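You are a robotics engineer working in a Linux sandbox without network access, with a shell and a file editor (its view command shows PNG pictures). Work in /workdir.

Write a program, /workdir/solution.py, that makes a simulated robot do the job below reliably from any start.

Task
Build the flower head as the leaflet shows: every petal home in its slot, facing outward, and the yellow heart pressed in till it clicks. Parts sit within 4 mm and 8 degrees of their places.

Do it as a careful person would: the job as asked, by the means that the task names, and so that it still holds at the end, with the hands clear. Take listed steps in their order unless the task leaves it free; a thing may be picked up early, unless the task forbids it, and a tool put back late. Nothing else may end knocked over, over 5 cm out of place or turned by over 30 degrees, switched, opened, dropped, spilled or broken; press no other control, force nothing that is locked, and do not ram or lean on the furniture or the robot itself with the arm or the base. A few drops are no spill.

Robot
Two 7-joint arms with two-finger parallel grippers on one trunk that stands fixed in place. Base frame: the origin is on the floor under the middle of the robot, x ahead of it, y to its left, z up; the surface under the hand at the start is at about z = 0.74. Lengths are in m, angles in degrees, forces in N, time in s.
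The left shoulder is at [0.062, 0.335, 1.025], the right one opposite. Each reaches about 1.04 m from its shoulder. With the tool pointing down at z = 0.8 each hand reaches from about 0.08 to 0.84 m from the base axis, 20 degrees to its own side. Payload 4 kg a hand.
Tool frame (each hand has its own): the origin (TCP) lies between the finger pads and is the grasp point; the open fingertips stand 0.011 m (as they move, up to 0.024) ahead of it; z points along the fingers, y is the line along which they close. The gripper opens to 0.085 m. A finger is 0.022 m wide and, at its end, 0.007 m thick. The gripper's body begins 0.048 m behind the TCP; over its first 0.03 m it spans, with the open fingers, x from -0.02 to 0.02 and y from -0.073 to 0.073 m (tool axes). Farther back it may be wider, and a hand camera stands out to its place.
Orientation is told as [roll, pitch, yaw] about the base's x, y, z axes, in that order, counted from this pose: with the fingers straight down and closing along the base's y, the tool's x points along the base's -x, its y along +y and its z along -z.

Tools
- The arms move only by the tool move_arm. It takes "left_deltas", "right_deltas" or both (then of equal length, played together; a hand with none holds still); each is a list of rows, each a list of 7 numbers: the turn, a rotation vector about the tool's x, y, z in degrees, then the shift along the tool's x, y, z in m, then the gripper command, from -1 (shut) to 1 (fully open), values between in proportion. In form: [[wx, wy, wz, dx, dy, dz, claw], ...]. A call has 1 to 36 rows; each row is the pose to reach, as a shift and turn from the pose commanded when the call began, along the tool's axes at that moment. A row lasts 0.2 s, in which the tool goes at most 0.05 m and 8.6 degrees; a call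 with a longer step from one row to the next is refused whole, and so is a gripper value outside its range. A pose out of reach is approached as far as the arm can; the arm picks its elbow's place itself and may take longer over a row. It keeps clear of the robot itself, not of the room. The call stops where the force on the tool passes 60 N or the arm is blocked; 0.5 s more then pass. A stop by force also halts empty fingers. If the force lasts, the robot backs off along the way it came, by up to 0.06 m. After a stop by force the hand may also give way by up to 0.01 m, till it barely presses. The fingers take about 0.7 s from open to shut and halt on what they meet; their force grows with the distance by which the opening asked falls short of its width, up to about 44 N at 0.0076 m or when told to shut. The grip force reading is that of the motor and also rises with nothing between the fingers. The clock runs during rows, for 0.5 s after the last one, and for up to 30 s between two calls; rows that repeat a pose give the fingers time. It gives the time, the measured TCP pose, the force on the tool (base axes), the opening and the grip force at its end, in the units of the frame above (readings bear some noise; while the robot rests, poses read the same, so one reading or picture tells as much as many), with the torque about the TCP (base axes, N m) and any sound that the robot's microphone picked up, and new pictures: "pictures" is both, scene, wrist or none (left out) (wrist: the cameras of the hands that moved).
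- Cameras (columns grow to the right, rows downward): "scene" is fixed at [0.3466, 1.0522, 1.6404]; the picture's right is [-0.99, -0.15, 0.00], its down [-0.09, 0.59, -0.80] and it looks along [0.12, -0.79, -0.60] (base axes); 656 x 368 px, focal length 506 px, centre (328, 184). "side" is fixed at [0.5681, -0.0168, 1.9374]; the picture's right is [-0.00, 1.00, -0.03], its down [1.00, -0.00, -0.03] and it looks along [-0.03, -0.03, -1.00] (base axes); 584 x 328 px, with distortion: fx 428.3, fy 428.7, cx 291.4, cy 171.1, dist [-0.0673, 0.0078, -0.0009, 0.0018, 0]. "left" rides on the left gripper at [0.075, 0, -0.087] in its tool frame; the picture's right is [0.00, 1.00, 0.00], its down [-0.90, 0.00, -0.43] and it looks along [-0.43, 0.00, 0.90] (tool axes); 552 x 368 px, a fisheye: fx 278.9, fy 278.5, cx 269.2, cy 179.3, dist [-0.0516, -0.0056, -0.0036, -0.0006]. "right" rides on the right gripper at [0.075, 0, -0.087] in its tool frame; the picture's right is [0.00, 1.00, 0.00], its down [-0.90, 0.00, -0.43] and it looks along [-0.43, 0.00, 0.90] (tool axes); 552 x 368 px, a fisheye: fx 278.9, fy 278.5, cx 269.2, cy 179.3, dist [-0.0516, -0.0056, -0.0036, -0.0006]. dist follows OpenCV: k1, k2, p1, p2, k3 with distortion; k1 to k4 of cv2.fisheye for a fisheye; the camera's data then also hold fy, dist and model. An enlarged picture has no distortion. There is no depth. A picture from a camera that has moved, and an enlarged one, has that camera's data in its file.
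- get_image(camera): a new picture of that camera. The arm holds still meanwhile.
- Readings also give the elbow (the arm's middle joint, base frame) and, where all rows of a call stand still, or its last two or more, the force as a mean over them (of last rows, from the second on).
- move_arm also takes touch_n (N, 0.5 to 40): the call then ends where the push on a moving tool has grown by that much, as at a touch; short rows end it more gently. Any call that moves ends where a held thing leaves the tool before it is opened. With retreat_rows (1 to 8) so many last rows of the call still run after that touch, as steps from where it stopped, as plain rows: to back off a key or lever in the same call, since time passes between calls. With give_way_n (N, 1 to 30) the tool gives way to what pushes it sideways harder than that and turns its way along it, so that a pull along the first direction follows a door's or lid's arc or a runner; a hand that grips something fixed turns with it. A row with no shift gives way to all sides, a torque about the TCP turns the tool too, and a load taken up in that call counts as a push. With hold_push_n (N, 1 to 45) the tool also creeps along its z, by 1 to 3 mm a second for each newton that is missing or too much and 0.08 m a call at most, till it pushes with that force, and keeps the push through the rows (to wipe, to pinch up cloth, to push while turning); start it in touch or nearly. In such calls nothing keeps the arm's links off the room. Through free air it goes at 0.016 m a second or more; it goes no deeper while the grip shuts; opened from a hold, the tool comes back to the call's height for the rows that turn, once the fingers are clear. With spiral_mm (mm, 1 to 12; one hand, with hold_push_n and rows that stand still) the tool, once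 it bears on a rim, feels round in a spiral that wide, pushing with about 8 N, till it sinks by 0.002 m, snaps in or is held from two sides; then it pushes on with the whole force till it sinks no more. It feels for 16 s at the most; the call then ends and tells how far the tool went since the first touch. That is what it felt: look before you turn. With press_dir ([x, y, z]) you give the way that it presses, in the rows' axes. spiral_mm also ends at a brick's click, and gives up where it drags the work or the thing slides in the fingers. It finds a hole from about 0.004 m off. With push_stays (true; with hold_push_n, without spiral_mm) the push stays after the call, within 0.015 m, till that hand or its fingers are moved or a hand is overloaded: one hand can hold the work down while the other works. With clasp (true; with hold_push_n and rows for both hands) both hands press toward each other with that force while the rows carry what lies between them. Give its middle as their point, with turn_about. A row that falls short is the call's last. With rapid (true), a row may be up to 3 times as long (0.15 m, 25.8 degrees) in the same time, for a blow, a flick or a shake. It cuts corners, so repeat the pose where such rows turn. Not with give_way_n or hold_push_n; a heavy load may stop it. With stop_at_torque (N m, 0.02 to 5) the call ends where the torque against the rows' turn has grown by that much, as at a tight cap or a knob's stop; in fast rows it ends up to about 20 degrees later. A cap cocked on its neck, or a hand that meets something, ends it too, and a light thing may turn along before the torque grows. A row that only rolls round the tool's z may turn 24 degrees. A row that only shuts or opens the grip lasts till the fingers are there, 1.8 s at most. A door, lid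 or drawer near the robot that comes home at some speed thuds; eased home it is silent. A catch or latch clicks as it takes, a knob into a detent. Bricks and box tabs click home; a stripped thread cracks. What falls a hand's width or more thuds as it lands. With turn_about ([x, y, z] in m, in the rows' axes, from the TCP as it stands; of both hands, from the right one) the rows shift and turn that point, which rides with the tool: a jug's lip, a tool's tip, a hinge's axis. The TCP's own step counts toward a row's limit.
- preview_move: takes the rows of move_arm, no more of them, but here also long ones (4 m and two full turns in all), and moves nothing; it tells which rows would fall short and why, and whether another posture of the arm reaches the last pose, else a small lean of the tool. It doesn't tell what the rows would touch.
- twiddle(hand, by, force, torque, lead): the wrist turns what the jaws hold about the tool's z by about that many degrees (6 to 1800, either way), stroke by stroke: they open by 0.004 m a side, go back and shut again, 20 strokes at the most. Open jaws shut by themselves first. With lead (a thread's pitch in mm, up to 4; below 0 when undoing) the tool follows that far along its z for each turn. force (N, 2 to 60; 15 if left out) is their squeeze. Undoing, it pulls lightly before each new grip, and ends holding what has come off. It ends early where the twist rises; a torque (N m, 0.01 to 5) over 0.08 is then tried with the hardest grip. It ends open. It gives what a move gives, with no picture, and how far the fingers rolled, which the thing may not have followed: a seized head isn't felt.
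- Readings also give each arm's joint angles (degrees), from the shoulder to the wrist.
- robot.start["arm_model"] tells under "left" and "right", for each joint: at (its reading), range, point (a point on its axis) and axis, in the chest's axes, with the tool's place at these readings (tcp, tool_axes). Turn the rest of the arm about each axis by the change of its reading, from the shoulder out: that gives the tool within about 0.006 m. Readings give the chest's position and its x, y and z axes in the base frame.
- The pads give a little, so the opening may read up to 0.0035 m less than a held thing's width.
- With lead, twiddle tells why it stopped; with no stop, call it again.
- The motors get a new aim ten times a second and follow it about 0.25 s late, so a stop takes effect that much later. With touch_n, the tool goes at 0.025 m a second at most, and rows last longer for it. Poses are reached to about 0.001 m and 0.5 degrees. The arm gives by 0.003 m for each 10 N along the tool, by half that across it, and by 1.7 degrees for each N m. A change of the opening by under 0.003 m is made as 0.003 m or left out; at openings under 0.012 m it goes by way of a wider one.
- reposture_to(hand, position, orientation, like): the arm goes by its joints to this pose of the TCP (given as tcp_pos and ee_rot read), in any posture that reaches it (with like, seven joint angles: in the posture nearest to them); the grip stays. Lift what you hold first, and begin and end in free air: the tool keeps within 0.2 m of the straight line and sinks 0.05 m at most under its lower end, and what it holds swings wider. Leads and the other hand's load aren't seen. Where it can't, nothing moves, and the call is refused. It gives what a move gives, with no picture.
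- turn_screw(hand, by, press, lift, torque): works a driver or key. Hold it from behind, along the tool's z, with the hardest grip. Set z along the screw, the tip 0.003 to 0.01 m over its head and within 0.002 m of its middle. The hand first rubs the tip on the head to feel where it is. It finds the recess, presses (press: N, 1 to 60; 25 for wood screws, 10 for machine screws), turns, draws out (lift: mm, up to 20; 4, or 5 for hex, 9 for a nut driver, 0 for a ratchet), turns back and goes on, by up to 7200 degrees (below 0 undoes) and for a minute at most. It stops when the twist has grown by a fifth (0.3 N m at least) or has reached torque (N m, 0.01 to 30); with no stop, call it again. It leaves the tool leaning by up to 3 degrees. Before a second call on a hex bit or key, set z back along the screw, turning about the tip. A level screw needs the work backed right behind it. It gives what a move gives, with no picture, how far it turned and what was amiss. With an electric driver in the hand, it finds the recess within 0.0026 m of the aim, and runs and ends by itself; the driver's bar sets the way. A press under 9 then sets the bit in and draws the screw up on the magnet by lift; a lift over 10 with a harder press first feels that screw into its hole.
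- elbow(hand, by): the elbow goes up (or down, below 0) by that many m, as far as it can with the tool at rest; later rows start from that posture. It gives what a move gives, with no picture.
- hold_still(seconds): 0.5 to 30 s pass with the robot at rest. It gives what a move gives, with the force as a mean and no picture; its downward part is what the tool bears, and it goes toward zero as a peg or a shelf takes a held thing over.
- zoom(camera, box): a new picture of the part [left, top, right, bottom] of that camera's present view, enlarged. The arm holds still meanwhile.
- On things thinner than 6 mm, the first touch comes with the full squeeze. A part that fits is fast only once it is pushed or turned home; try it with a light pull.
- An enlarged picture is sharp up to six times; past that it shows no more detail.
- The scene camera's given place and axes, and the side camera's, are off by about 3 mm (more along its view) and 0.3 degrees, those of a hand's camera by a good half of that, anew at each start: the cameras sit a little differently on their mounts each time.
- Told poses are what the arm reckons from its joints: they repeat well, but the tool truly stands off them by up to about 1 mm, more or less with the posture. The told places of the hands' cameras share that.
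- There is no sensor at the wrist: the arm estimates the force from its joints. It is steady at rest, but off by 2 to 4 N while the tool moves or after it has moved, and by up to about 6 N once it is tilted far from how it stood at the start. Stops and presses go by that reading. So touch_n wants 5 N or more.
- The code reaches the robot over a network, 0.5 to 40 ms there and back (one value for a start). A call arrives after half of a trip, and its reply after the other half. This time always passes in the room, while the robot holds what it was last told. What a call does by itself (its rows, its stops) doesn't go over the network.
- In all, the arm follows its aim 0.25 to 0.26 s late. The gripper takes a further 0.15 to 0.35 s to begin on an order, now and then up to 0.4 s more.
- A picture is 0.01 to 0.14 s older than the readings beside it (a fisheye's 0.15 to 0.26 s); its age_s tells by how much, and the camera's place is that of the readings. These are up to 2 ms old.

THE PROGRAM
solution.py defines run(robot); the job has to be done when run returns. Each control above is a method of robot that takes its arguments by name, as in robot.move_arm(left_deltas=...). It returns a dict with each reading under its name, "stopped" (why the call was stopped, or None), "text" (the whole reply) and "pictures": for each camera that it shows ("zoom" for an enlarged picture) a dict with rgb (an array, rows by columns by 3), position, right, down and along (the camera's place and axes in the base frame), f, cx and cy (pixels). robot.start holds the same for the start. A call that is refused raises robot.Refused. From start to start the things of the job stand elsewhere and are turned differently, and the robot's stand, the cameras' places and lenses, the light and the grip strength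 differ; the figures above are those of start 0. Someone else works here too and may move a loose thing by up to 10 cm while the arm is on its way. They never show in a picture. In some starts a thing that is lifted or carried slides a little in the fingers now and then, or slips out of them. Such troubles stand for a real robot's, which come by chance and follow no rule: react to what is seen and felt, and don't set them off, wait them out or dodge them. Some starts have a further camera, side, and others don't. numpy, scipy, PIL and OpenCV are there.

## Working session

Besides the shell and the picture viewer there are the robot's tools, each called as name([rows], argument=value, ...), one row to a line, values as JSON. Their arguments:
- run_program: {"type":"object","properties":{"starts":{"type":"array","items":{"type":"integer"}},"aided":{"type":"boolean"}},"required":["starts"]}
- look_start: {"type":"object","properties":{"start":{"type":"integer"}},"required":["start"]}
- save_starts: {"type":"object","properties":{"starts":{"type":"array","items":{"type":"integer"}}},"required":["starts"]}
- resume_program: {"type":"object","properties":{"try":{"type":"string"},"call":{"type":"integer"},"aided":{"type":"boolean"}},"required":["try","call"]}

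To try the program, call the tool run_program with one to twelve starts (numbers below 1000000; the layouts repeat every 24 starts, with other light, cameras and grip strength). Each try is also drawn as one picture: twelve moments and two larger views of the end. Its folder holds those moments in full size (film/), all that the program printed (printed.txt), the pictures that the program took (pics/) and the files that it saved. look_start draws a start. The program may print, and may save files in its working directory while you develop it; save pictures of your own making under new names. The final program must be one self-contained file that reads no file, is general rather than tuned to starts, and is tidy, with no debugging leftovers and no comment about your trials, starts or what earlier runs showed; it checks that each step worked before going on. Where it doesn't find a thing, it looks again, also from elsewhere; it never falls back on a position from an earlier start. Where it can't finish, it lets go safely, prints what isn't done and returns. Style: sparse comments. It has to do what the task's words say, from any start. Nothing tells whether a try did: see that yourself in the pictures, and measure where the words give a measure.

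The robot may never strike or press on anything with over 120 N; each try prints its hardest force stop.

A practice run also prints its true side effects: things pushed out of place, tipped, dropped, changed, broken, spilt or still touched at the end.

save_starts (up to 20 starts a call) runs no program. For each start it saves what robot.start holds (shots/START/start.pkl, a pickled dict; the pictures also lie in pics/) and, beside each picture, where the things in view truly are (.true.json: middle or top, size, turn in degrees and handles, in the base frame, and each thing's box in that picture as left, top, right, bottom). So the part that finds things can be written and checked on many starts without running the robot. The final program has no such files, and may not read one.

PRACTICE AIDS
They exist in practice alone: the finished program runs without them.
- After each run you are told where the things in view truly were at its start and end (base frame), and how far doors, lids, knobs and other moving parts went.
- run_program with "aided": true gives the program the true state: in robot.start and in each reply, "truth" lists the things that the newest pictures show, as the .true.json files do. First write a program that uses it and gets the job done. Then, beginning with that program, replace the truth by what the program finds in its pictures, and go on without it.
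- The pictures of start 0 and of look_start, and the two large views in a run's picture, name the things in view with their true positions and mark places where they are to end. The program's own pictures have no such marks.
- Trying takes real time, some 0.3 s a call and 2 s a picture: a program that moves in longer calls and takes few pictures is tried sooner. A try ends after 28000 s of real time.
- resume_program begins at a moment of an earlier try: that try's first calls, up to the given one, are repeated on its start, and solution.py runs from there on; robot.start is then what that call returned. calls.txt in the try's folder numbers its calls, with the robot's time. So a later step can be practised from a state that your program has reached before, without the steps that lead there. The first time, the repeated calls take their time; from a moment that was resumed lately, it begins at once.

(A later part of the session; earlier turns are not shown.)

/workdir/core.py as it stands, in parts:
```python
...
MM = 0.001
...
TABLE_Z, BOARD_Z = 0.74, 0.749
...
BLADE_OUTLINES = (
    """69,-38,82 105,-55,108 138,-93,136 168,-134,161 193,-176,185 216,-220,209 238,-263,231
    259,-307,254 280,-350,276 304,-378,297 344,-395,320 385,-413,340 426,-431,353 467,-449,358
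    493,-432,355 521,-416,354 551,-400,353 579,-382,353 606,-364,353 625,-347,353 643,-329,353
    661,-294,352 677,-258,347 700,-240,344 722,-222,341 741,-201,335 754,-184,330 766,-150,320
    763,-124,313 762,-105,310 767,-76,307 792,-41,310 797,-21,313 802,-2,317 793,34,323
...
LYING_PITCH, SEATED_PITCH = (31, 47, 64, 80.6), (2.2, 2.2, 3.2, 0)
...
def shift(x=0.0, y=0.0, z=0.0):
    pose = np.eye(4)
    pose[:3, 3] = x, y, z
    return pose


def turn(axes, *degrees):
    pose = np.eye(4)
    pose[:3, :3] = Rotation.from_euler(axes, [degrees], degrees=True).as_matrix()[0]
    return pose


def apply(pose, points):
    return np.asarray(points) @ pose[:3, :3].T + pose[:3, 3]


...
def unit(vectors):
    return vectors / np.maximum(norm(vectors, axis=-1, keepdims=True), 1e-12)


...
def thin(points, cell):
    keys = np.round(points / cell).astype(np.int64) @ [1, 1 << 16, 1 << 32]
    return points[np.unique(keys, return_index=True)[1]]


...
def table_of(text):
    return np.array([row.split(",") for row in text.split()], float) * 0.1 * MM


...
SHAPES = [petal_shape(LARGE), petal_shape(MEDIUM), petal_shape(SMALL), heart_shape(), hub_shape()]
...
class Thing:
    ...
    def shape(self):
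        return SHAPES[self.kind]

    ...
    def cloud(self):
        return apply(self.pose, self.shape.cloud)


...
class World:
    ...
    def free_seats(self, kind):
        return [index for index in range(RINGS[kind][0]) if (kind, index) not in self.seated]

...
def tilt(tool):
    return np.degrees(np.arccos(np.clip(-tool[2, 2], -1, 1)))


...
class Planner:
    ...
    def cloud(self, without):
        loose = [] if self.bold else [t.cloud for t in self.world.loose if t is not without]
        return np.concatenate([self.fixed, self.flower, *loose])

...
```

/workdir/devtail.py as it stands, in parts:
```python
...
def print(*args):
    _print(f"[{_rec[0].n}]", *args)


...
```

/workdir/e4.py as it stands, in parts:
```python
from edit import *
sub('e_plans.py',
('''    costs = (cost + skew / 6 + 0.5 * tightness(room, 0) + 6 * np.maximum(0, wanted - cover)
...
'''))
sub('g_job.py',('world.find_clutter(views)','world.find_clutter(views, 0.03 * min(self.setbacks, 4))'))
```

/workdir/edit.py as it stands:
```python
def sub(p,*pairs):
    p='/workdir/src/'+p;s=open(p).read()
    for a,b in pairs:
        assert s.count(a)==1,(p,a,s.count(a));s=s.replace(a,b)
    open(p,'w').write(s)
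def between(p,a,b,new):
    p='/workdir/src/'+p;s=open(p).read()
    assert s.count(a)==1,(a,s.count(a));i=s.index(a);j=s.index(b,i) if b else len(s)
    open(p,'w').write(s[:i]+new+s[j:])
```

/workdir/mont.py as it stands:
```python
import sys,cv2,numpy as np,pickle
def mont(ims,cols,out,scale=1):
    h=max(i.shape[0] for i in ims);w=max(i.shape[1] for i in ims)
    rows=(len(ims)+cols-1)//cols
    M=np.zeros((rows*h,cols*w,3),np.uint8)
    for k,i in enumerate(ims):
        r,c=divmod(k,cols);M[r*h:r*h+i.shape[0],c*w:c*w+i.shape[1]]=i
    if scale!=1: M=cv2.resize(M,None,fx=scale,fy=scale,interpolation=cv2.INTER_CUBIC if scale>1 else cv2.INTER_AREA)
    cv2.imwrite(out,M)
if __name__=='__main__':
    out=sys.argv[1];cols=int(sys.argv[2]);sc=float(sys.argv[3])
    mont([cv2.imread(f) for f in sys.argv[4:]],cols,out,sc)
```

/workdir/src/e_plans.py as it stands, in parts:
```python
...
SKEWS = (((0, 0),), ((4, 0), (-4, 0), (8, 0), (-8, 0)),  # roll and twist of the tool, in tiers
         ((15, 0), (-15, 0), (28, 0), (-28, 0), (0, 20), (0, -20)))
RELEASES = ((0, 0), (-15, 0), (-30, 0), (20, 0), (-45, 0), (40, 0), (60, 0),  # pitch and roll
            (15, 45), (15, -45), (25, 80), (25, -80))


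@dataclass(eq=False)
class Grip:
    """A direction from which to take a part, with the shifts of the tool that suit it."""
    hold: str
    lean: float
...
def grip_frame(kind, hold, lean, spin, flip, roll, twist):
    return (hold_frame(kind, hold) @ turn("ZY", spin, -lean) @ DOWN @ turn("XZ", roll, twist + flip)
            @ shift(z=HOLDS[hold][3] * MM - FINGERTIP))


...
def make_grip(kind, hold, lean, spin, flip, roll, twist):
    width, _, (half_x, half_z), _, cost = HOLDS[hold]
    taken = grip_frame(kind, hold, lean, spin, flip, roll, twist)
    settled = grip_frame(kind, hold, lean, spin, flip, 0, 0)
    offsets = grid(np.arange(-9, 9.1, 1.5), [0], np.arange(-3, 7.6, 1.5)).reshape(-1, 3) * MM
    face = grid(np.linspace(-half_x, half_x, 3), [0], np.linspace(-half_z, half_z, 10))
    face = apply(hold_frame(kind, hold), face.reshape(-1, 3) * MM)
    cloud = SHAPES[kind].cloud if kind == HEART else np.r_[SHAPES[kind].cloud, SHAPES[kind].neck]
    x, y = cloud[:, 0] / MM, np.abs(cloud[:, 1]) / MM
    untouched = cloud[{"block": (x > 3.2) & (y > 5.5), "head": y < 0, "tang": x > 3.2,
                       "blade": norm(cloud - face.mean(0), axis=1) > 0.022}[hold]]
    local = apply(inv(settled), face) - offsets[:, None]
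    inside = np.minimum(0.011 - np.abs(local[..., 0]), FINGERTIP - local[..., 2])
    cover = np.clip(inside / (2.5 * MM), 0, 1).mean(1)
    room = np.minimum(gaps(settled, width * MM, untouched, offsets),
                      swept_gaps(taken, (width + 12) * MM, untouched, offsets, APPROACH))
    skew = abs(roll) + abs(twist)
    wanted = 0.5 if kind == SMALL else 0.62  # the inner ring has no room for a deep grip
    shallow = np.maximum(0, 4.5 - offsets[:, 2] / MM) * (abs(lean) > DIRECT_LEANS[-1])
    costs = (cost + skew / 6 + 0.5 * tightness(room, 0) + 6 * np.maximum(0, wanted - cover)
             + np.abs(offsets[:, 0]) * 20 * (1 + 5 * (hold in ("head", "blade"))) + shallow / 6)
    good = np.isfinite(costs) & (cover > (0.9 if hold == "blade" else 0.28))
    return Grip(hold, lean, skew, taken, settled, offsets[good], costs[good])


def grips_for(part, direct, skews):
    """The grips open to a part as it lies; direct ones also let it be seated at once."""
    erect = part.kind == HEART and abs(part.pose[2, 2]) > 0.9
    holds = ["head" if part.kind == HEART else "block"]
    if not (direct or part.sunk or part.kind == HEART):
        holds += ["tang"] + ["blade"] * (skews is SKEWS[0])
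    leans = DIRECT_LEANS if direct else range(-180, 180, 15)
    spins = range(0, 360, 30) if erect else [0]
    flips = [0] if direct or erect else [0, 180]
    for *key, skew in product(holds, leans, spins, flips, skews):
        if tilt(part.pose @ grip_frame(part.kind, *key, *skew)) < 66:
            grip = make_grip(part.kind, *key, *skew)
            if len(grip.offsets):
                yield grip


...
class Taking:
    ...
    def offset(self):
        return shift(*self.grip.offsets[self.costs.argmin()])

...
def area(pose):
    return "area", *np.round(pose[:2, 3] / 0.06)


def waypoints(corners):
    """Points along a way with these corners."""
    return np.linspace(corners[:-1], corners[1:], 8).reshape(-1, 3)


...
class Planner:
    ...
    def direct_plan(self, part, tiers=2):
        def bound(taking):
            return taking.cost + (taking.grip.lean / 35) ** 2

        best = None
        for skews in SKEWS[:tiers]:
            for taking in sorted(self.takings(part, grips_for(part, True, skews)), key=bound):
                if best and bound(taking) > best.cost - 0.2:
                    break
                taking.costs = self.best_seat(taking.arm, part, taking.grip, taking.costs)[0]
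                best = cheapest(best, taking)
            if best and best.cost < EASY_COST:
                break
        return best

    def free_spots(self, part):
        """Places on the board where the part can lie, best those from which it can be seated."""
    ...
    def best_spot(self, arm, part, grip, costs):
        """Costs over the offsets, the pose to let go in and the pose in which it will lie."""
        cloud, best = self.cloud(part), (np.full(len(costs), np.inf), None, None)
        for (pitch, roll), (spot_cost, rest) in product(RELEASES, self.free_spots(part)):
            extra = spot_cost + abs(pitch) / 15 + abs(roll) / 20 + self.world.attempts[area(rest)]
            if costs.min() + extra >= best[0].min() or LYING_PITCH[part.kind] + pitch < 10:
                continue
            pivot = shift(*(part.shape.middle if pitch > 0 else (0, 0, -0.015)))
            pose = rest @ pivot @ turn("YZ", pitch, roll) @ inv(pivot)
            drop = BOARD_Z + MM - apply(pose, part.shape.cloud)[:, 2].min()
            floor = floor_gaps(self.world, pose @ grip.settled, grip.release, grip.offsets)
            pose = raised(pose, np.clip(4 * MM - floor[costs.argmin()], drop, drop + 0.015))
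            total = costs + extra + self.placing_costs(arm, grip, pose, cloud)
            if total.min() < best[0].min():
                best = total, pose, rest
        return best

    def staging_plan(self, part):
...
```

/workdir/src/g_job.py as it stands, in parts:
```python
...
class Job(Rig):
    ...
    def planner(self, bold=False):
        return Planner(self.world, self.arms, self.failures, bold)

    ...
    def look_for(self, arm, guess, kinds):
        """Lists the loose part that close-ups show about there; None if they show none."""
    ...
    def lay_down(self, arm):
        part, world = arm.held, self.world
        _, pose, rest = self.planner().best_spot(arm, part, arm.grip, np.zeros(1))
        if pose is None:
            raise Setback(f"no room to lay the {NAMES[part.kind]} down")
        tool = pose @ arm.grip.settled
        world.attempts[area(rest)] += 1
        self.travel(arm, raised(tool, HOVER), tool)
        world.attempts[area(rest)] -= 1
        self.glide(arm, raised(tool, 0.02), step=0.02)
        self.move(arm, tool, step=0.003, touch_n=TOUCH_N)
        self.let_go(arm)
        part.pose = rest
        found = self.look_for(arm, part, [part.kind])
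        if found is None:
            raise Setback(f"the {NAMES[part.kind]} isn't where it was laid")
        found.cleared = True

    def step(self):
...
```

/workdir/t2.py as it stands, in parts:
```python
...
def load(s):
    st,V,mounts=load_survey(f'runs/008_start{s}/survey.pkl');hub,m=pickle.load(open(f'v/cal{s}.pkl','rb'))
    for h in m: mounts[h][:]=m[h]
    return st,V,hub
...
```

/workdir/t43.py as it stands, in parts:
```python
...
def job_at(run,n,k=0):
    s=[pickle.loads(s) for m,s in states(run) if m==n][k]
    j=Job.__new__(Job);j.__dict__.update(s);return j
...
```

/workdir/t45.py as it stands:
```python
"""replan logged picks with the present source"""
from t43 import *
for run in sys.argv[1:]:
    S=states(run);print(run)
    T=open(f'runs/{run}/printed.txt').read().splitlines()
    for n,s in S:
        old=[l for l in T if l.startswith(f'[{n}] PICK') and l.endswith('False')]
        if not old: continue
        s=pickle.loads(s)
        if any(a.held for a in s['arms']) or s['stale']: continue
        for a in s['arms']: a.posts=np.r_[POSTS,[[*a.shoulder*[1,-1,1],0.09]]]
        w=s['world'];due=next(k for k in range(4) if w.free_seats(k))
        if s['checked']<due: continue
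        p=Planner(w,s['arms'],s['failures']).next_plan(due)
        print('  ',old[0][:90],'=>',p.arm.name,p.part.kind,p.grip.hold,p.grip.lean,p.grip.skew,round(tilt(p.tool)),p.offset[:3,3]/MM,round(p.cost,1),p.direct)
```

```bash
cd /workdir; cat > t47.py <<'E'
"""basins of the resting attitudes"""
from dev import *
from scipy.spatial import ConvexHull
def com(kind,thick):
    s=SHAPES[kind];half=7-kind
    outline=table_of(BLADE_OUTLINES[kind]);
    blade=s.cloud[s.cloud[:,0]>0.0033];A=len(thin(blade,2.5*MM))*6.25*0.8
    V=np.array([6.2*12.8*19.9,5*2*half*15,A*thick]);C=np.array([[0,0,0.01],[0,0,-0.0075],s.middle])
    return V@C/V.sum()
def settle(P,up):
    up=unit(np.array(up,float))
    for i in range(4000):
        v=P[(P@up).argmin()];g=-(v-(v@up)*up)
        up=unit(up-0.002*unit(g))
    return up
def eul(up):  # roll, pitch as in ZXY
    return round(np.degrees(np.arcsin(up[1]))),round(np.degrees(np.arctan2(-up[0],up[2])))
def upof(roll,pitch): return turn('XY',roll,pitch)[2,:3]
if __name__=='__main__':
  for kind in range(3):
    for thick in (1.2,2.5):
        c=com(kind,thick);P=SHAPES[kind].cloud;P=P[ConvexHull(P).vertices]-c
        print('kind',kind,'thick',thick,'com',(c*1000).round(1),'middle',(SHAPES[kind].middle*1000).round(1))
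        R,Q=np.meshgrid(np.arange(0,90,10),np.arange(-180,180,15),indexing='ij')
        U=np.array([upof(r,q) for r,q in zip(R.ravel(),Q.ravel())])
        for i in range(3000):
            v=P[(U@P.T).argmin(1)];g=-(v-(v*U).sum(1)[:,None]*U);U=unit(U-0.003*unit(g))
        ends=[];lab=[]
        for u in U:
            k=next((i for i,e in enumerate(ends) if e@u>0.985),None)
            if k is None: ends.append(u);k=len(ends)-1
            lab.append(chr(65+k))
        print({chr(65+i):eul(e) for i,e in enumerate(ends)})
        print('     '+' '.join(f'{q:4d}' for q in Q[0]))
        for r,row in zip(R[:,0],np.reshape(lab,R.shape)): print(f'{r:4d} '+' '.join(f'{x:>4}' for x in row))
E
python3 t47.py; python3 - <<'E'
import json,glob
f=sorted(glob.glob('/workdir/shots/*/pics/*.true.json'))[0];print(f);d=json.load(open(f));print(json.dumps(d)[:900])
E
```

```text
kind 0 thick 1.2 com [29.8  0.2 19.3] middle [44.8  0.2 27.5]
{'A': (1, -161), 'B': (0, -90), 'C': (0, 31), 'D': (47, -90), 'E': (11, 31)}
     -180 -165 -150 -135 -120 -105  -90  -75  -60  -45  -30  -15    0   15   30   45   60   75   90  105  120  135  150  165
   0    A    A    A    A    A    A    B    B    B    B    C    C    C    C    C    C    C    C    C    A    A    A    A    A
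  10    A    A    A    A    A    A    B    B    B    D    C    C    C    C    C    C    C    C    C    A    A    A    A    A
  20    A    A    A    A    A    A    D    D    D    E    C    C    C    C    C    C    C    C    C    C    A    A    A    A
  30    A    A    A    A    A    A    D    D    D    C    C    C    C    C    C    C    C    C    C    C    A    A    A    A
  40    A    A    A    A    A    A    D    D    D    C    C    C    C    C    C    C    C    C    C    C    A    A    A    A
  50    A    A    A    A    A    D    D    D    D    C    C    C    C    C    C    C    C    C    C    C    A    A    A    A
  60    A    A    A    A    A    D    D    D    E    C    C    C    C    C    C    C    C    C    C    C    C    A    A    A
  70    A    A    A    D    D    D    D    D    C    C    C    C    C    C    C    C    C    C    C    C    C    C    D    A
  80    D    D    D    D    D    D    D    E    C    C    C    C    C    C    C    C    C    C    C    C    C    C    E    D
kind 0 thick 2.5 com [36.1  0.2 22.8] middle [44.8  0.2 27.5]
{'A': (1, -161), 'B': (0, 31), 'C': (47, -90)}
     -180 -165 -150 -135 -120 -105  -90  -75  -60  -45  -30  -15    0   15   30   45   60   75   90  105  120  135  150  165
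   0    A    A    A    A    A    A    A    A    A    A    B    B    B    B    B    B    B    B    B    A    A    A    A    A
  10    A    A    A    A    A    A    A    A    A    B    B    B    B    B    B    B    B    B    B    A    A    A    A    A
  20    A    A    A    A    A    A    A    A    C    B    B    B    B    B    B    B    B    B    B    A    A    A    A    A
  30    A    A    A    A    A    A    C    C    C    B    B    B    B    B    B    B    B    B    B    B    A    A    A    A
  40    A    A    A    A    A    A    C    C    C    B    B    B    B    B    B    B    B    B    B    B    A    A    A    A
  50    A    A    A    A    A    A    C    C    B    B    B    B    B    B    B    B    B    B    B    B    A    A    A    A
  60    A    A    A    A    A    A    C    C    B    B    B    B    B    B    B    B    B    B    B    B    B    A    A    A
  70    A    A    A    A    C    C    C    B    B    B    B    B    B    B    B    B    B    B    B    B    B    B    A    A
  80    C    C    C    C    C    B    B    B    B    B    B    B    B    B    B    B    B    B    B    B    B    B    B    B
kind 1 thick 1.2 com [22.5 -0.2 27.9] middle [34.7 -0.2 41.1]
{'A': (0, -139), 'B': (0, 47), 'C': (28, 46), 'D': (43, 38), 'E': (16, 47), 'F': (58, 16)}
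     -180 -165 -150 -135 -120 -105  -90  -75  -60  -45  -30  -15    0   15   30   45   60   75   90  105  120  135  150  165
   0    A    A    A    A    A    A    A    A    A    A    A    B    B    B    B    B    B    B    B    B    B    A    A    A
  10    A    A    A    A    A    A    A    A    A    A    A    B    B    B    B    B    B    B    B    B    B    A    A    A
  20    A    A    A    A    A    A    A    A    A    A    C    B    B    B    B    B    B    B    B    B    B    A    A    A
  30    A    A    A    A    A    A    A    A    A    A    C    B    B    B    B    B    B    B    B    B    B    A    A    A
  40    A    A    A    A    A    A    A    A    A    A    C    B    B    B    B    B    B    B    B    B    B    A    A    A
  50    A    A    A    A    A    A    A    A    A    D    C    B    B    B    B    B    B    B    B    B    B    B    A    A
  60    A    A    A    A    A    A    A    A    A    C    C    B    B    B    B    B    B    B    B    B    B    B    B    A
  70    A    A    A    A    A    A    A    A    C    C    C    B    B    B    B    B    B    B    B    B    B    B    E    A
  80    C    D    A    A    A    F    D    C    C    C    C    E    B    B    B    B    B    B    B    B    B    B    E    C
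kind 1 thick 2.5 com [27.5 -0.2 33.4] middle [34.7 -0.2 41.1]
{'A': (0, -139), 'B': (0, 47), 'C': (20, 47)}
     -180 -165 -150 -135 -120 -105  -90  -75  -60  -45  -30  -15    0   15   30   45   60   75   90  105  120  135  150  165
   0    A    A    A    A    A    A    A    A    A    A    B    B    B    B    B    B    B    B    B    B    A    A    A    A
  10    A    A    A    A    A    A    A    A    A    A    B    B    B    B    B    B    B    B    B    B    B    A    A    A
  20    A    A    A    A    A    A    A    A    A    A    B    B    B    B    B    B    B    B    B    B    B    A    A    A
  30    A    A    A    A    A    A    A    A    A    A    B    B    B    B    B    B    B    B    B    B    B    A    A    A
  40    A    A    A    A    A    A    A    A    A    C    B    B    B    B    B    B    B    B    B    B    B    A    A    A
  50    A    A    A    A    A    A    A    A    A    B    B    B    B    B    B    B    B    B    B    B    B    B    A    A
  60    A    A    A    A    A    A    A    A    C    B    B    B    B    B    B    B    B    B    B    B    B    B    A    A
  70    A    A    A    A    A    A    A    C    B    B    B    B    B    B    B    B    B    B    B    B    B    B    B    C
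  80    B    C    C    C    C    C    B    B    B    B    B    B    B    B    B    B    B    B    B    B    B    B    B    B
kind 2 thick 1.2 com [13.7 -0.2 28.4] middle [23.4 -0.4 45.4]
{'A': (0, -124), 'B': (0, 62), 'C': (12, 63), 'D': (55, 45), 'E': (26, 61), 'F': (38, 58)}
     -180 -165 -150 -135 -120 -105  -90  -75  -60  -45  -30  -15    0   15   30   45   60   75   90  105  120  135  150  165
   0    A    A    A    A    A    A    A    A    A    A    A    B    B    B    B    B    B    B    B    B    B    B    A    A
  10    A    A    A    A    A    A    A    A    A    A    A    C    B    B    B    B    B    B    B    B    B    B    A    A
  20    A    A    A    A    A    A    A    A    A    A    A    C    C    C    B    B    B    B    B    B    B    C    A    A
  30    A    A    A    A    A    A    A    A    A    A    A    C    C    C    C    C    C    C    C    C    C    C    C    A
  40    A    A    A    A    A    A    A    A    A    A    D    C    C    C    C    C    C    C    C    C    C    C    C    A
  50    A    A    A    A    A    A    A    A    A    A    E    C    C    C    C    C    C    C    C    C    C    C    C    A
  60    A    A    A    A    A    A    A    A    A    A    E    C    C    C    C    C    C    C    C    C    C    C    C    E
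  70    E    A    A    A    A    A    A    A    A    E    C    C    C    C    C    C    C    C    C    C    C    C    C    C
  80    C    E    E    E    F    F    E    E    E    C    C    C    C    C    C    C    C    C    C    C    C    C    C    C
kind 2 thick 2.5 com [17.5 -0.3 35. ] middle [23.4 -0.4 45.4]
{'A': (0, -123), 'B': (0, 62), 'C': (13, 62)}
     -180 -165 -150 -135 -120 -105  -90  -75  -60  -45  -30  -15    0   15   30   45   60   75   90  105  120  135  150  165
   0    A    A    A    A    A    A    A    A    A    A    A    B    B    B    B    B    B    B    B    B    B    B    A    A
  10    A    A    A    A    A    A    A    A    A    A    A    C    C    C    B    B    B    B    B    C    C    C    A    A
  20    A    A    A    A    A    A    A    A    A    A    A    C    C    C    C    C    C    C    C    C    C    C    A    A
  30    A    A    A    A    A    A    A    A    A    A    A    C    C    C    C    C    C    C    C    C    C    C    A    A
  40    A    A    A    A    A    A    A    A    A    A    C    C    C    C    C    C    C    C    C    C    C    C    C    A
  50    A    A    A    A    A    A    A    A    A    A    C    C    C    C    C    C    C    C    C    C    C    C    C    A
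  60    A    A    A    A    A    A    A    A    A    C    C    C    C    C    C    C    C    C    C    C    C    C    C    C
  70    C    A    A    A    A    A    A    A    C    C    C    C    C    C    C    C    C    C    C    C    C    C    C    C
  80    C    C    C    C    C    C    C    C    C    C    C    C    C    C    C    C    C    C    C    C    C    C    C    C
/workdir/shots/0/pics/000_left.true.json
{"time_s": 0.0, "things": [{"name": "flower hub", "centre": [0.575, -0.05, 0.792], "size": [0.134, 0.134, 0.087], "yaw": -90.0, "tilt": 0, "foot_top_z": [0.749, 0.836], "box": [158, 135, 240, 226]}, {"name": "large flower petal", "centre": [0.441, 0.33, 0.774], "size": [0.084, 0.087, 0.054], "yaw": -90.0, "tilt": 3, "foot_top_z": [0.745, 0.803], "box": [407, 78, 450, 137]}, {"name": "large flower petal", "centre": [0.554, 0.33, 0.774], "size": [0.084, 0.087, 0.054], "yaw": -90.0, "tilt": 3, "foot_top_z": [0.745, 0.803], "box": [401, 146, 437, 195]}, {"name": "large flower petal", "centre": [0.723, 0.351, 0.749], "size": [0.084, 0.087, 0.054], "yaw": -87.0, "tilt": 25, "foot_top_z": [0.706, 0.791], "box": [389, 220, 420, 242]}, {"name": "large flower petal", "centre": [0.441, 0.236, 0.774], "size": [0.084, 0.087, 0.054], "yaw": -90.0, "tilt": 3, "foot_top_z": [0.745, 0.803], "box": [355, 
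```

```bash
cd /workdir; sed -i 's/for thick in (1.2,2.5)/for thick in (0.2,0.45)/' t47.py; python3 t47.py; grep -h "\] found" runs/0[123]*/printed.txt | grep -oE "\([0-2], \[[^]]*\], \[[^]]*\]\)" | python3 -c "
import sys,collections
C=collections.Counter()
for l in sys.stdin:
    k,p,e=eval(l);C[k,round(abs(e[1])/8)*8,round(e[2]/8)*8]+=1
print(sorted((k,v) for k,v in C.items() if k[1]>8 or not 16<=k[2]<=72))"
```

```text
kind 0 thick 0.2 com [11.1  0.1  9.1] middle [44.8  0.2 27.5]
{'A': (0, -161), 'B': (0, -90), 'C': (0, 31), 'D': (47, -90), 'E': (27, 30), 'F': (16, 31), 'G': (60, -40)}
     -180 -165 -150 -135 -120 -105  -90  -75  -60  -45  -30  -15    0   15   30   45   60   75   90  105  120  135  150  165
   0    A    A    A    A    B    B    B    B    B    B    B    C    C    C    C    C    C    C    C    C    A    A    A    A
  10    A    A    A    A    B    B    B    B    B    B    B    C    C    C    C    C    C    C    C    C    A    A    A    A
  20    A    A    A    A    B    B    B    B    B    D    D    E    F    C    C    C    C    C    E    E    A    A    A    A
  30    A    A    A    D    D    D    D    D    D    D    D    D    E    E    E    E    E    E    E    E    A    A    A    A
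  40    A    A    D    D    D    D    D    D    D    D    D    D    E    E    E    E    E    E    E    E    D    A    A    A
  50    D    D    D    D    D    D    D    D    D    D    D    D    D    E    E    E    E    E    E    E    D    D    A    A
  60    D    D    D    D    D    D    D    D    D    D    D    D    D    D    E    E    E    E    E    G    D    D    D    D
  70    D    D    D    D    D    D    D    D    D    D    D    D    D    D    D    D    D    D    D    D    D    D    D    D
  80    D    D    D    D    D    D    D    D    D    D    D    D    D    D    D    D    D    D    D    D    D    D    D    D
kind 0 thick 0.45 com [19.1  0.1 13.5] middle [44.8  0.2 27.5]
{'A': (0, -161), 'B': (0, -90), 'C': (0, 31), 'D': (47, -90), 'E': (20, 30), 'F': (35, 25), 'G': (60, -24)}
     -180 -165 -150 -135 -120 -105  -90  -75  -60  -45  -30  -15    0   15   30   45   60   75   90  105  120  135  150  165
   0    A    A    A    A    A    B    B    B    B    B    C    C    C    C    C    C    C    C    C    C    A    A    A    A
  10    A    A    A    A    A    B    B    B    B    B    C    C    C    C    C    C    C    C    C    C    A    A    A    A
  20    A    A    A    A    A    D    D    D    D    D    C    C    C    C    C    C    C    C    C    C    A    A    A    A
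  30    A    A    A    A    A    D    D    D    D    D    E    C    C    C    C    C    C    C    C    C    A    A    A    A
  40    A    A    A    A    D    D    D    D    D    D    F    C    C    C    C    C    C    C    C    C    A    A    A    A
  50    A    A    A    A    D    D    D    D    D    D    G    E    C    C    C    C    C    C    C    C    C    A    A    A
  60    A    A    D    D    D    D    D    D    D    D    G    E    C    C    C    C    C    C    C    C    E    D    D    A
  70    D    D    D    D    D    D    D    D    D    D    G    G    E    E    C    C    C    C    C    E    G    D    D    D
  80    D    D    D    D    D    D    D    D    D    D    G    G    G    G    G    F    F    G    G    G    D    D    D    D
kind 1 thick 0.2 com [ 8.2 -0.1 12.5] middle [34.7 -0.2 41.1]
{'A': (0, -138), 'B': (0, -90), 'C': (0, 47), 'D': (43, -90), 'E': (17, 47), 'F': (66, -35), 'G': (58, -68), 'H': (27, 46), 'I': (64, -5)}
     -180 -165 -150 -135 -120 -105  -90  -75  -60  -45  -30  -15    0   15   30   45   60   75   90  105  120  135  150  165
   0    A    A    A    A    B    B    B    B    B    B    B    C    C    C    C    C    C    C    C    C    C    A    A    A
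  10    A    A    A    A    B    B    B    B    B    B    B    C    C    C    C    C    C    C    C    C    C    A    A    A
  20    A    A    A    A    B    B    B    B    B    B    D    D    E    C    C    C    C    C    C    C    E    A    A    A
  30    A    A    A    B    B    D    D    D    D    D    D    D    E    E    C    C    C    C    C    E    E    D    A    A
  40    A    B    B    D    D    D    D    D    D    D    D    D    F    E    E    E    E    E    E    E    E    D    D    A
  50    D    D    D    D    D    D    D    D    D    D    D    D    D    E    E    E    E    E    E    E    E    D    D    D
  60    D    D    D    D    D    D    D    D    D    D    D    D    D    G    H    E    E    E    E    E    H    D    D    D
  70    D    D    D    D    D    D    D    D    D    D    D    D    D    D    D    G    F    I    F    G    D    D    D    D
  80    D    D    D    D    D    D    D    D    D    D    D    D    D    D    D    D    D    D    D    D    D    D    D    D
kind 1 thick 0.45 com [14.2 -0.1 19. ] middle [34.7 -0.2 41.1]
{'A': (0, -139), 'B': (0, -90), 'C': (0, 47), 'D': (43, -90), 'E': (19, 47), 'F': (66, -32), 'G': (61, 6)}
     -180 -165 -150 -135 -120 -105  -90  -75  -60  -45  -30  -15    0   15   30   45   60   75   90  105  120  135  150  165
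   0    A    A    A    A    A    A    B    B    B    B    B    C    C    C    C    C    C    C    C    C    C    A    A    A
  10    A    A    A    A    A    A    B    B    B    B    D    C    C    C    C    C    C    C    C    C    C    A    A    A
  20    A    A    A    A    A    A    B    D    D    D    D    C    C    C    C    C    C    C    C    C    C    A    A    A
  30    A    A    A    A    A    A    D    D    D    D    D    E    C    C    C    C    C    C    C    C    C    A    A    A
  40    A    A    A    A    A    D    D    D    D    D    F    G    C    C    C    C    C    C    C    C    C    E    A    A
  50    A    A    A    A    D    D    D    D    D    D    F    G    E    C    C    C    C    C    C    C    C    E    D    A
  60    D    D    D    D    D    D    D    D    D    D    F    F    E    E    C    C    C    C    C    C    C    E    D    D
  70    D    D    D    D    D    D    D    D    D    D    F    F    G    E    E    E    C    C    E    E    E    F    F    D
  80    D    D    D    D    D    D    D    D    D    F    F    F    F    F    G    G    G    G    G    F    F    F    F    D
kind 2 thick 0.2 com [ 4.5 -0.1 12.2] middle [23.4 -0.4 45.4]
{'A': (0, -90), 'B': (0, 62), 'C': (41, -90), 'D': (23, 62), 'E': (70, 0), 'F': (10, 62), 'G': (50, 50), 'H': (34, 59), 'I': (66, -54), 'J': (56, -75)}
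     -180 -165 -150 -135 -120 -105  -90  -75  -60  -45  -30  -15    0   15   30   45   60   75   90  105  120  135  150  165
   0    A    A    A    A    A    A    A    A    A    A    A    A    B    B    B    B    B    B    B    B    B    B    A    A
  10    A    A    A    A    A    A    A    A    A    A    A    C    B    B    B    B    B    B    B    B    B    B    A    A
  20    A    A    A    A    A    A    A    A    A    A    A    C    D    B    B    B    B    B    B    B    B    B    C    A
  30    A    A    A    A    A    A    A    A    A    C    C    C    E    F    B    B    B    B    B    B    B    F    E    A
  40    A    A    A    A    A    A    C    C    C    C    C    C    E    D    B    B    B    B    B    B    B    F    E    C
  50    C    C    A    A    A    C    C    C    C    C    C    C    E    G    F    F    B    B    B    F    F    D    E    C
  60    C    C    C    C    C    C    C    C    C    C    C    C    E    E    H    D    F    F    F    F    D    E    E    C
  70    C    C    C    C    C    C    C    C    C    C    C    C    E    E    E    E    G    H    H    E    E    E    I    C
  80    C    C    C    C    C    C    C    C    C    C    C    C    J    E    E    E    E    E    E    E    E    I    C    C
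kind 2 thick 0.45 com [ 8.1 -0.1 18.6] middle [23.4 -0.4 45.4]
{'A': (0, -123), 'B': (0, -90), 'C': (0, 62), 'D': (70, 0), 'E': (41, -90), 'F': (11, 63), 'G': (21, 62), 'H': (49, 51), 'I': (70, -34)}
     -180 -165 -150 -135 -120 -105  -90  -75  -60  -45  -30  -15    0   15   30   45   60   75   90  105  120  135  150  165
   0    A    A    A    A    A    A    B    B    B    B    B    C    C    C    C    C    C    C    C    C    C    C    A    A
  10    A    A    A    A    A    A    B    B    B    B    B    D    C    C    C    C    C    C    C    C    C    C    A    A
  20    A    A    A    A    A    A    B    B    B    B    E    D    F    C    C    C    C    C    C    C    C    C    A    A
  30    A    A    A    A    A    A    E    E    E    E    E    D    F    C    C    C    C    C    C    C    C    F    D    A
  40    A    A    A    A    A    E    E    E    E    E    E    D    G    F    C    C    C    C    C    C    C    F    H    E
  50    E    E    E    E    E    E    E    E    E    E    E    D    H    F    F    C    C    C    C    C    F    F    D    E
  60    E    E    E    E    E    E    E    E    E    E    E    D    D    F    F    F    F    F    F    F    F    F    D    E
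  70    E    E    E    E    E    E    E    E    E    E    D    D    D    H    F    F    F    F    F    F    F    G    D    D
  80    I    E    E    E    E    E    E    E    E    D    D    D    D    D    D    D    H    H    H    D    D    D    D    D
[((0, 0, 8), 4), ((0, 16, 24), 4), ((0, 16, 32), 2), ((0, 24, 32), 2), ((0, 32, 24), 2), ((0, 32, 32), 2), ((1, 0, -120), 1), ((1, 0, -88), 5), ((1, 16, 88), 1), ((1, 24, 40), 1), ((1, 48, -88), 1), ((1, 48, 48), 1), ((2, 0, -104), 1), ((2, 0, -88), 9), ((2, 0, 0), 2), ((2, 0, 80), 5), ((2, 16, 56), 4), ((2, 16, 64), 2), ((2, 24, 56), 4), ((2, 24, 64), 7), ((2, 32, 56), 2), ((2, 32, 64), 11), ((2, 40, 152), 1), ((2, 48, 64), 8)]
```

```bash
cd /workdir; cp -r src v/src_038; python3 - <<'E'
from edit import *
sub('e_plans.py',
('''            (15, 45), (15, -45), (25, 80), (25, -80))''','''            (15, 45), (15, -45), (0, 60), (0, -60), (12, 68), (12, -68), (25, 80), (25, -80))'''),
('settled = grip_frame(kind, hold, lean, spin, flip, 0, 0)','settled = grip_frame(kind, hold, lean, 0, flip, 0, 0)'),
('flips = [0] if direct or erect else [0, 180]','flips = [0] if direct else [0, 180]'),
('''def waypoints(corners):''','''def bearing_of(pose):
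    return "attitude", *np.round(pose[2, :3], 2)


def waypoints(corners):'''),
('''            extra = spot_cost + abs(pitch) / 15 + abs(roll) / 20 + self.world.attempts[area(rest)]
            if costs.min() + extra >= best[0].min() or LYING_PITCH[part.kind] + pitch < 10:
                continue
            pivot = shift(*(part.shape.middle if pitch > 0 else (0, 0, -0.015)))
            pose = rest @ pivot @ turn("YZ", pitch, roll) @ inv(pivot)
''','''            pivot = shift(*(part.shape.middle if pitch > 0 else (0, 0, -0.015)))
            pose = rest @ pivot @ turn("YZ", pitch, roll) @ inv(pivot)
            extra = (spot_cost + abs(pitch) / 15 + (2.4 * np.arcsin(pose[2, 1])) ** 2
                     + self.world.attempts[area(rest)] + self.world.attempts[slant(pose)])
            if costs.min() + extra >= best[0].min() or not 10 < LYING_PITCH[part.kind] + pitch < 125:
                continue
'''),
('''        best = None
        for skews in SKEWS[:3 - part.sunk]:
            takings = sorted(self.takings(part, grips_for(part, False, skews)),
                             key=lambda taking: taking.cost)
            for n, taking in enumerate(takings[:60]):
''','''        def bound(taking):
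            lying = turn("y", LYING_PITCH[part.kind]) @ taking.grip.settled
            return taking.cost + max(0, tilt(lying) - 30) / 15

        best = None
        for skews in SKEWS[:3 - part.sunk]:
            takings = sorted(self.takings(part, grips_for(part, False, skews)), key=bound)
            for n, taking in enumerate(takings[:60]):
'''))
sub('e_plans.py',('def bearing_of(pose):\n    return "attitude"','def slant(pose):\n    return "slant"'))
sub('g_job.py',
('''        found = self.look_for(arm, part, [part.kind])
        if found is None:
''','''        found = self.look_for(arm, part, [part.kind])
        if found is None or found.pose[2, :3] @ rest[2, :3] < 0.8:
            world.attempts[slant(pose)] += 2
        if found is None:
'''))
E
cat > t48.py <<'E'
"""plans for parts in odd attitudes"""
from t43 import *
eul=lambda T:Rotation.from_matrix(T[:3,:3]).as_euler('ZXY',degrees=True).round()
def show(j,part):
    t0=time.process_time();P=j.planner();p=P.staging_plan(part)
    if not p: print('   none',round(time.process_time()-t0));return
    c,pose,rest=P.best_spot(p.arm,part,p.grip,p.costs*0)
    print('  ',p.arm.name,p.grip.hold,p.grip.lean,p.grip.skew,'tilt',round(tilt(p.tool)),p.offset[:3,3]/MM,'cost',round(p.cost,1),'release',eul(pose),'tilt',round(tilt(pose@p.grip.settled)),'gap',round(1000*(apply(pose,part.shape.cloud)[:,2].min()-BOARD_Z),1),'t',round(time.process_time()-t0))
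if __name__=='__main__':
  for run,ns in (('038_start21',(519,590,661,714,786,859,959)),('038_start23',(779,807,911)),('036_start17',(747,)),('034_start58',(619,))):
    for n in ns:
        j=job_at(run,n,-1);w=j.world;due=next(k for k in range(4) if w.free_seats(k))
        for part in w.loose:
            if part.kind==due and not part.sunk and part.pose[2,:3]@turn('y',LYING_PITCH[due])[2,:3]<0.8:
                print(run,n,due,(part.pose[:3,3]*1000).round(),eul(part.pose));show(j,part)
E
python3 t48.py
```

```text
038_start21 519 1 [616. 307. 756.] [-70. -44. -90.]
   left blade 45 0 tilt 17 [0.  0.  4.5] cost 18.0 release [128. -53.  32.] tilt 60 gap 3.8 t 16
038_start21 590 1 [653. 458. 753.] [ 65.  -0. -91.]
   left blade 30 0 tilt 37 [0. 0. 3.] cost 23.3 release [120. -69.  28.] tilt 64 gap 1.0 t 15
038_start21 661 1 [640. 405. 762.] [  16.   -0. -120.]
   none 11
038_start21 714 1 [627. 409. 751.] [-73.  -0. -90.]
   left blade 45 0 tilt 49 [0.  0.  4.5] cost 20.2 release [128. -53.  32.] tilt 60 gap 5.7 t 13
038_start21 786 1 [654. 454. 752.] [ 86.  -0. -90.]
   left blade -45 0 tilt 50 [0.  0.  4.5] cost 23.4 release [-120.   69.   28.] tilt 50 gap 1.0 t 16
038_start21 859 1 [639. 487. 752.] [-26.   0. -90.]
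   left blade 45 0 tilt 50 [0.  0.  4.5] cost 19.7 release [128. -53.  32.] tilt 60 gap 5.7 t 14
038_start21 959 1 [649. 485. 760.] [-80.  65. -16.]
   left blade -60 0 tilt 23 [1.5 0.  4.5] cost 17.0 release [-128.   53.   32.] tilt 50 gap 3.8 t 17
038_start23 779 3 [518. 338. 799.] [-70.   0. 180.]/workdir/t48.py:7: RuntimeWarning: invalid value encountered in multiply
  c,pose,rest=P.best_spot(p.arm,part,p.grip,p.costs*0)
Traceback (most recent call last):
  File "/workdir/t48.py", line 15, in <module>
    print(run,n,due,(part.pose[:3,3]*1000).round(),eul(part.pose));show(j,part)
                                                                   ~~~~^^^^^^^^
  File "/workdir/t48.py", line 8, in show
    print('  ',p.arm.name,p.grip.hold,p.grip.lean,p.grip.skew,'tilt',round(tilt(p.tool)),p.offset[:3,3]/MM,'cost',round(p.cost,1),'release',eul(pose),'tilt',round(tilt(pose@p.grip.settled)),'gap',round(1000*(apply(pose,part.shape.cloud)[:,2].min()-BOARD_Z),1),'t',round(time.process_time()-t0))
                                                                                                                                            ~~~^^^^^^
  File "/workdir/t48.py", line 3, in <lambda>
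    eul=lambda T:Rotation.from_matrix(T[:3,:3]).as_euler('ZXY',degrees=True).round()
                                      ~^^^^^^^
TypeError: 'NoneType' object is not subscriptable
```

```bash
cd /workdir; python3 - <<'E'
from edit import *
between('e_plans.py','RELEASES = ','\n\n@dataclass(eq=False)\nclass Grip','''TIPS = ((0, 0), *product((15, 30, 45), (0, 180)), (60, 180),  # of a part that is let go
        *product((45, 55, 65), (40, -40, 60, -60, 80, -80)))
''')
sub('e_plans.py',('''@dataclass
class Taking:''','''@cache
def tipped(kind, angle, way):
    """The step from a part's lying pose to one that is tipped about its lowest point."""
    lying, cloud = turn("y", LYING_PITCH[kind]), SHAPES[kind].cloud
    attitude = turn("ZYZ", way, -angle, -way) @ lying
    pivot = shift(*cloud[apply(attitude, cloud)[:, 2].argmin()])
    return pivot @ inv(lying) @ attitude @ inv(pivot)


@dataclass
class Taking:'''))
between('e_plans.py','        for (pitch, roll), (spot_cost, rest) in product(','            drop = BOARD_Z','''        for (angle, way), (spot_cost, rest) in product(TIPS, self.free_spots(part)):
            pose = rest @ tipped(part.kind, angle, way)
            lean = tilt(pose @ grip.settled)
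            extra = (spot_cost + angle / 15 + (max(0, angle - 45) / 8) ** 2
                     + self.world.attempts[area(rest)] + self.world.attempts[slant(pose)])
            if lean > 75 or costs.min() + extra + (lean / 35) ** 2 >= best[0].min():
                continue
''')
E
sed -i 's/p.costs\*0)/p.costs-np.where(np.isfinite(p.costs),p.costs,0))/' t48.py; python3 t48.py & python3 t45.py 036_start78 036_start14 036_start17 036_start12 > v/o2.txt; wait; cat v/o2.txt
```

```text
038_start21 519 1 [616. 307. 756.] [-70. -44. -90.]
   left blade 30 0 tilt 23 [0. 0. 3.] cost 15.2 release [111. -27.  10.] tilt 66 gap 1.0 t 16
038_start21 590 1 [653. 458. 753.] [ 65.  -0. -91.]
   left blade 30 0 tilt 37 [0. 0. 3.] cost 16.1 release [111. -27.  10.] tilt 66 gap 1.0 t 12
038_start21 661 1 [640. 405. 762.] [  16.   -0. -120.]
   right blade 0 0 tilt 53 [-3.   0.   4.5] cost 27.9 release [-100.   36.  -12.] tilt 62 gap 1.0 t 12
038_start21 714 1 [627. 409. 751.] [-73.  -0. -90.]
   left blade 30 0 tilt 37 [0. 0. 3.] cost 15.8 release [111. -27.  10.] tilt 66 gap 1.0 t 12
038_start21 786 1 [654. 454. 752.] [ 86.  -0. -90.]
   left blade -45 0 tilt 50 [0.  0.  4.5] cost 16.4 release [-111.   27.   10.] tilt 62 gap 1.0 t 12
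038_start21 859 1 [639. 487. 752.] [-26.   0. -90.]
   left blade -30 0 tilt 37 [0. 0. 3.] cost 16.1 release [-106.   32.   -1.] tilt 56 gap 1.0 t 12
038_start21 959 1 [649. 485. 760.] [-80.  65. -16.]
   left blade -45 0 tilt 34 [0.  0.  4.5] cost 14.3 release [-111.   27.   10.] tilt 62 gap 1.0 t 13
038_start23 779 3 [518. 338. 799.] [-70.   0. 180.]
   left head 120 0 tilt 60 [0.  0.  4.5] cost 5.6 release [-90.   0.  81.] tilt 39 gap 1.0 t 12
038_start23 807 3 [480. 439. 800.] [-140.    0.  180.]
   left head 120 0 tilt 60 [0.  0.  4.5] cost 5.6 release [120.   0.  81.] tilt 39 gap 1.0 t 12
038_start23 911 3 [ 437. -390.  795.] [ 91.   0. 163.]
   right head 105 0 tilt 58 [0.  0.  4.5] cost 3.9 release [-90.   0.  81.] tilt 24 gap 1.0 t 11
036_start17 747 2 [364. -71. 745.] [ 65.  -0. -91.]
   right blade 30 0 tilt 55 [1.5 0.  4.5] cost 15.9 release [171. -27.  27.] tilt 59 gap 1.0 t 10
034_start58 619 2 [ 416. -210.  744.] [ 77.  -1. -91.]
   right blade 0 0 tilt 49 [0. 0. 3.] cost 14.9 release [-90.   0.  19.] tilt 61 gap 1.0 t 7
036_start78
   [63] PICK left heart False head 90 0 9 [ 0.  0. -3.] 2.1 False => left 3 head 90 0 9 [0.  0.  4.5] 2.1 False
   [433] PICK right medium petal False block 45 4 4 [7.5 0.  7.5] 7.1 False => right 1 block 45 4 4 [7.5 0.  7.5] 7.1 False
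   [613] PICK right small petal False block 45 28 27 [7.5 0.  3. ] 11.9 False => right 2 block 45 28 27 [7.5 0.  3. ] 11.9 False
036_start14
   [62] PICK right small petal False block 60 0 2 [9.  0.  7.5] 3.7 False => right 2 block 60 0 2 [9.  0.  7.5] 3.7 False
   [93] PICK right small petal False block 60 0 1 [9.  0.  7.5] 4.9 False => right 2 block 60 0 1 [9.  0.  7.5] 4.9 False
   [390] PICK right medium petal True block 0 8 8 [7.5 0.  3. ] 9.1 False => right 1 block 0 8 8 [7.5 0.  3. ] 9.1 False
   [477] PICK right medium petal False block 75 0 27 [-1.5  0.   1.5] 8.3 False => right 1 block 75 0 27 [-1.5  0.   1.5] 9.2 False
036_start17
   [61] PICK right medium petal True block 0 0 2 [-7.5  0.   4.5] 7.0 False => right 1 block 0 0 2 [-7.5  0.   4.5] 7.0 False
   [92] PICK left small petal True block 0 0 3 [7.5 0.  3. ] 8.2 False => left 2 block 15 0 12 [7.5 0.  3. ] 7.7 False
   [124] PICK right small petal False block 60 0 2 [-9.   0.   7.5] 4.8 False => right 2 block 60 0 2 [-9.   0.   7.5] 4.8 False
   [523] PICK right medium petal False block 60 0 12 [-7.5  0.   7.5] 4.4 False => right 1 block 60 0 12 [-7.5  0.   7.5] 4.4 False
   [693] PICK right small petal False block 60 0 5 [9.  0.  7.5] 7.3 False => right 2 block 60 0 5 [9.  0.  7.5] 8.3 False
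   [747] PICK right small petal False blade 30 0 55 [0. 0. 3.] 16.8 False => right 2 blade 30 0 55 [1.5 0.  4.5] 15.9 False
   [917] PICK left small petal False block 75 0 7 [0.  0.  1.5] 4.6 False => left 2 block 75 0 7 [0.  0.  1.5] 5.1 False
   [988] PICK left heart False head 75 0 5 [ 0.  0. -3.] 1.8 False => left 3 head 75 0 5 [0.  0.  4.5] 2.5 False
036_start12
   [62] PICK left heart False head 120 0 39 [ 3.  0. -3.] 5.1 False => left 3 head 120 0 39 [4.5 0.  4.5] 6.1 False
   [91] PICK left small petal False block 75 0 21 [0.  0.  1.5] 4.2 False => left 2 block 75 0 21 [0.  0.  1.5] 4.7 False
   [119] PICK left small petal False block 60 0 2 [9.  0.  7.5] 5.0 False => right 2 block 60 0 2 [9.  0.  7.5] 4.6 False
   [460] PICK right medium petal False block 60 0 13 [-7.5  0.   7.5] 4.6 False => right 1 block 60 0 13 [-7.5  0.   7.5] 4.6 False
```

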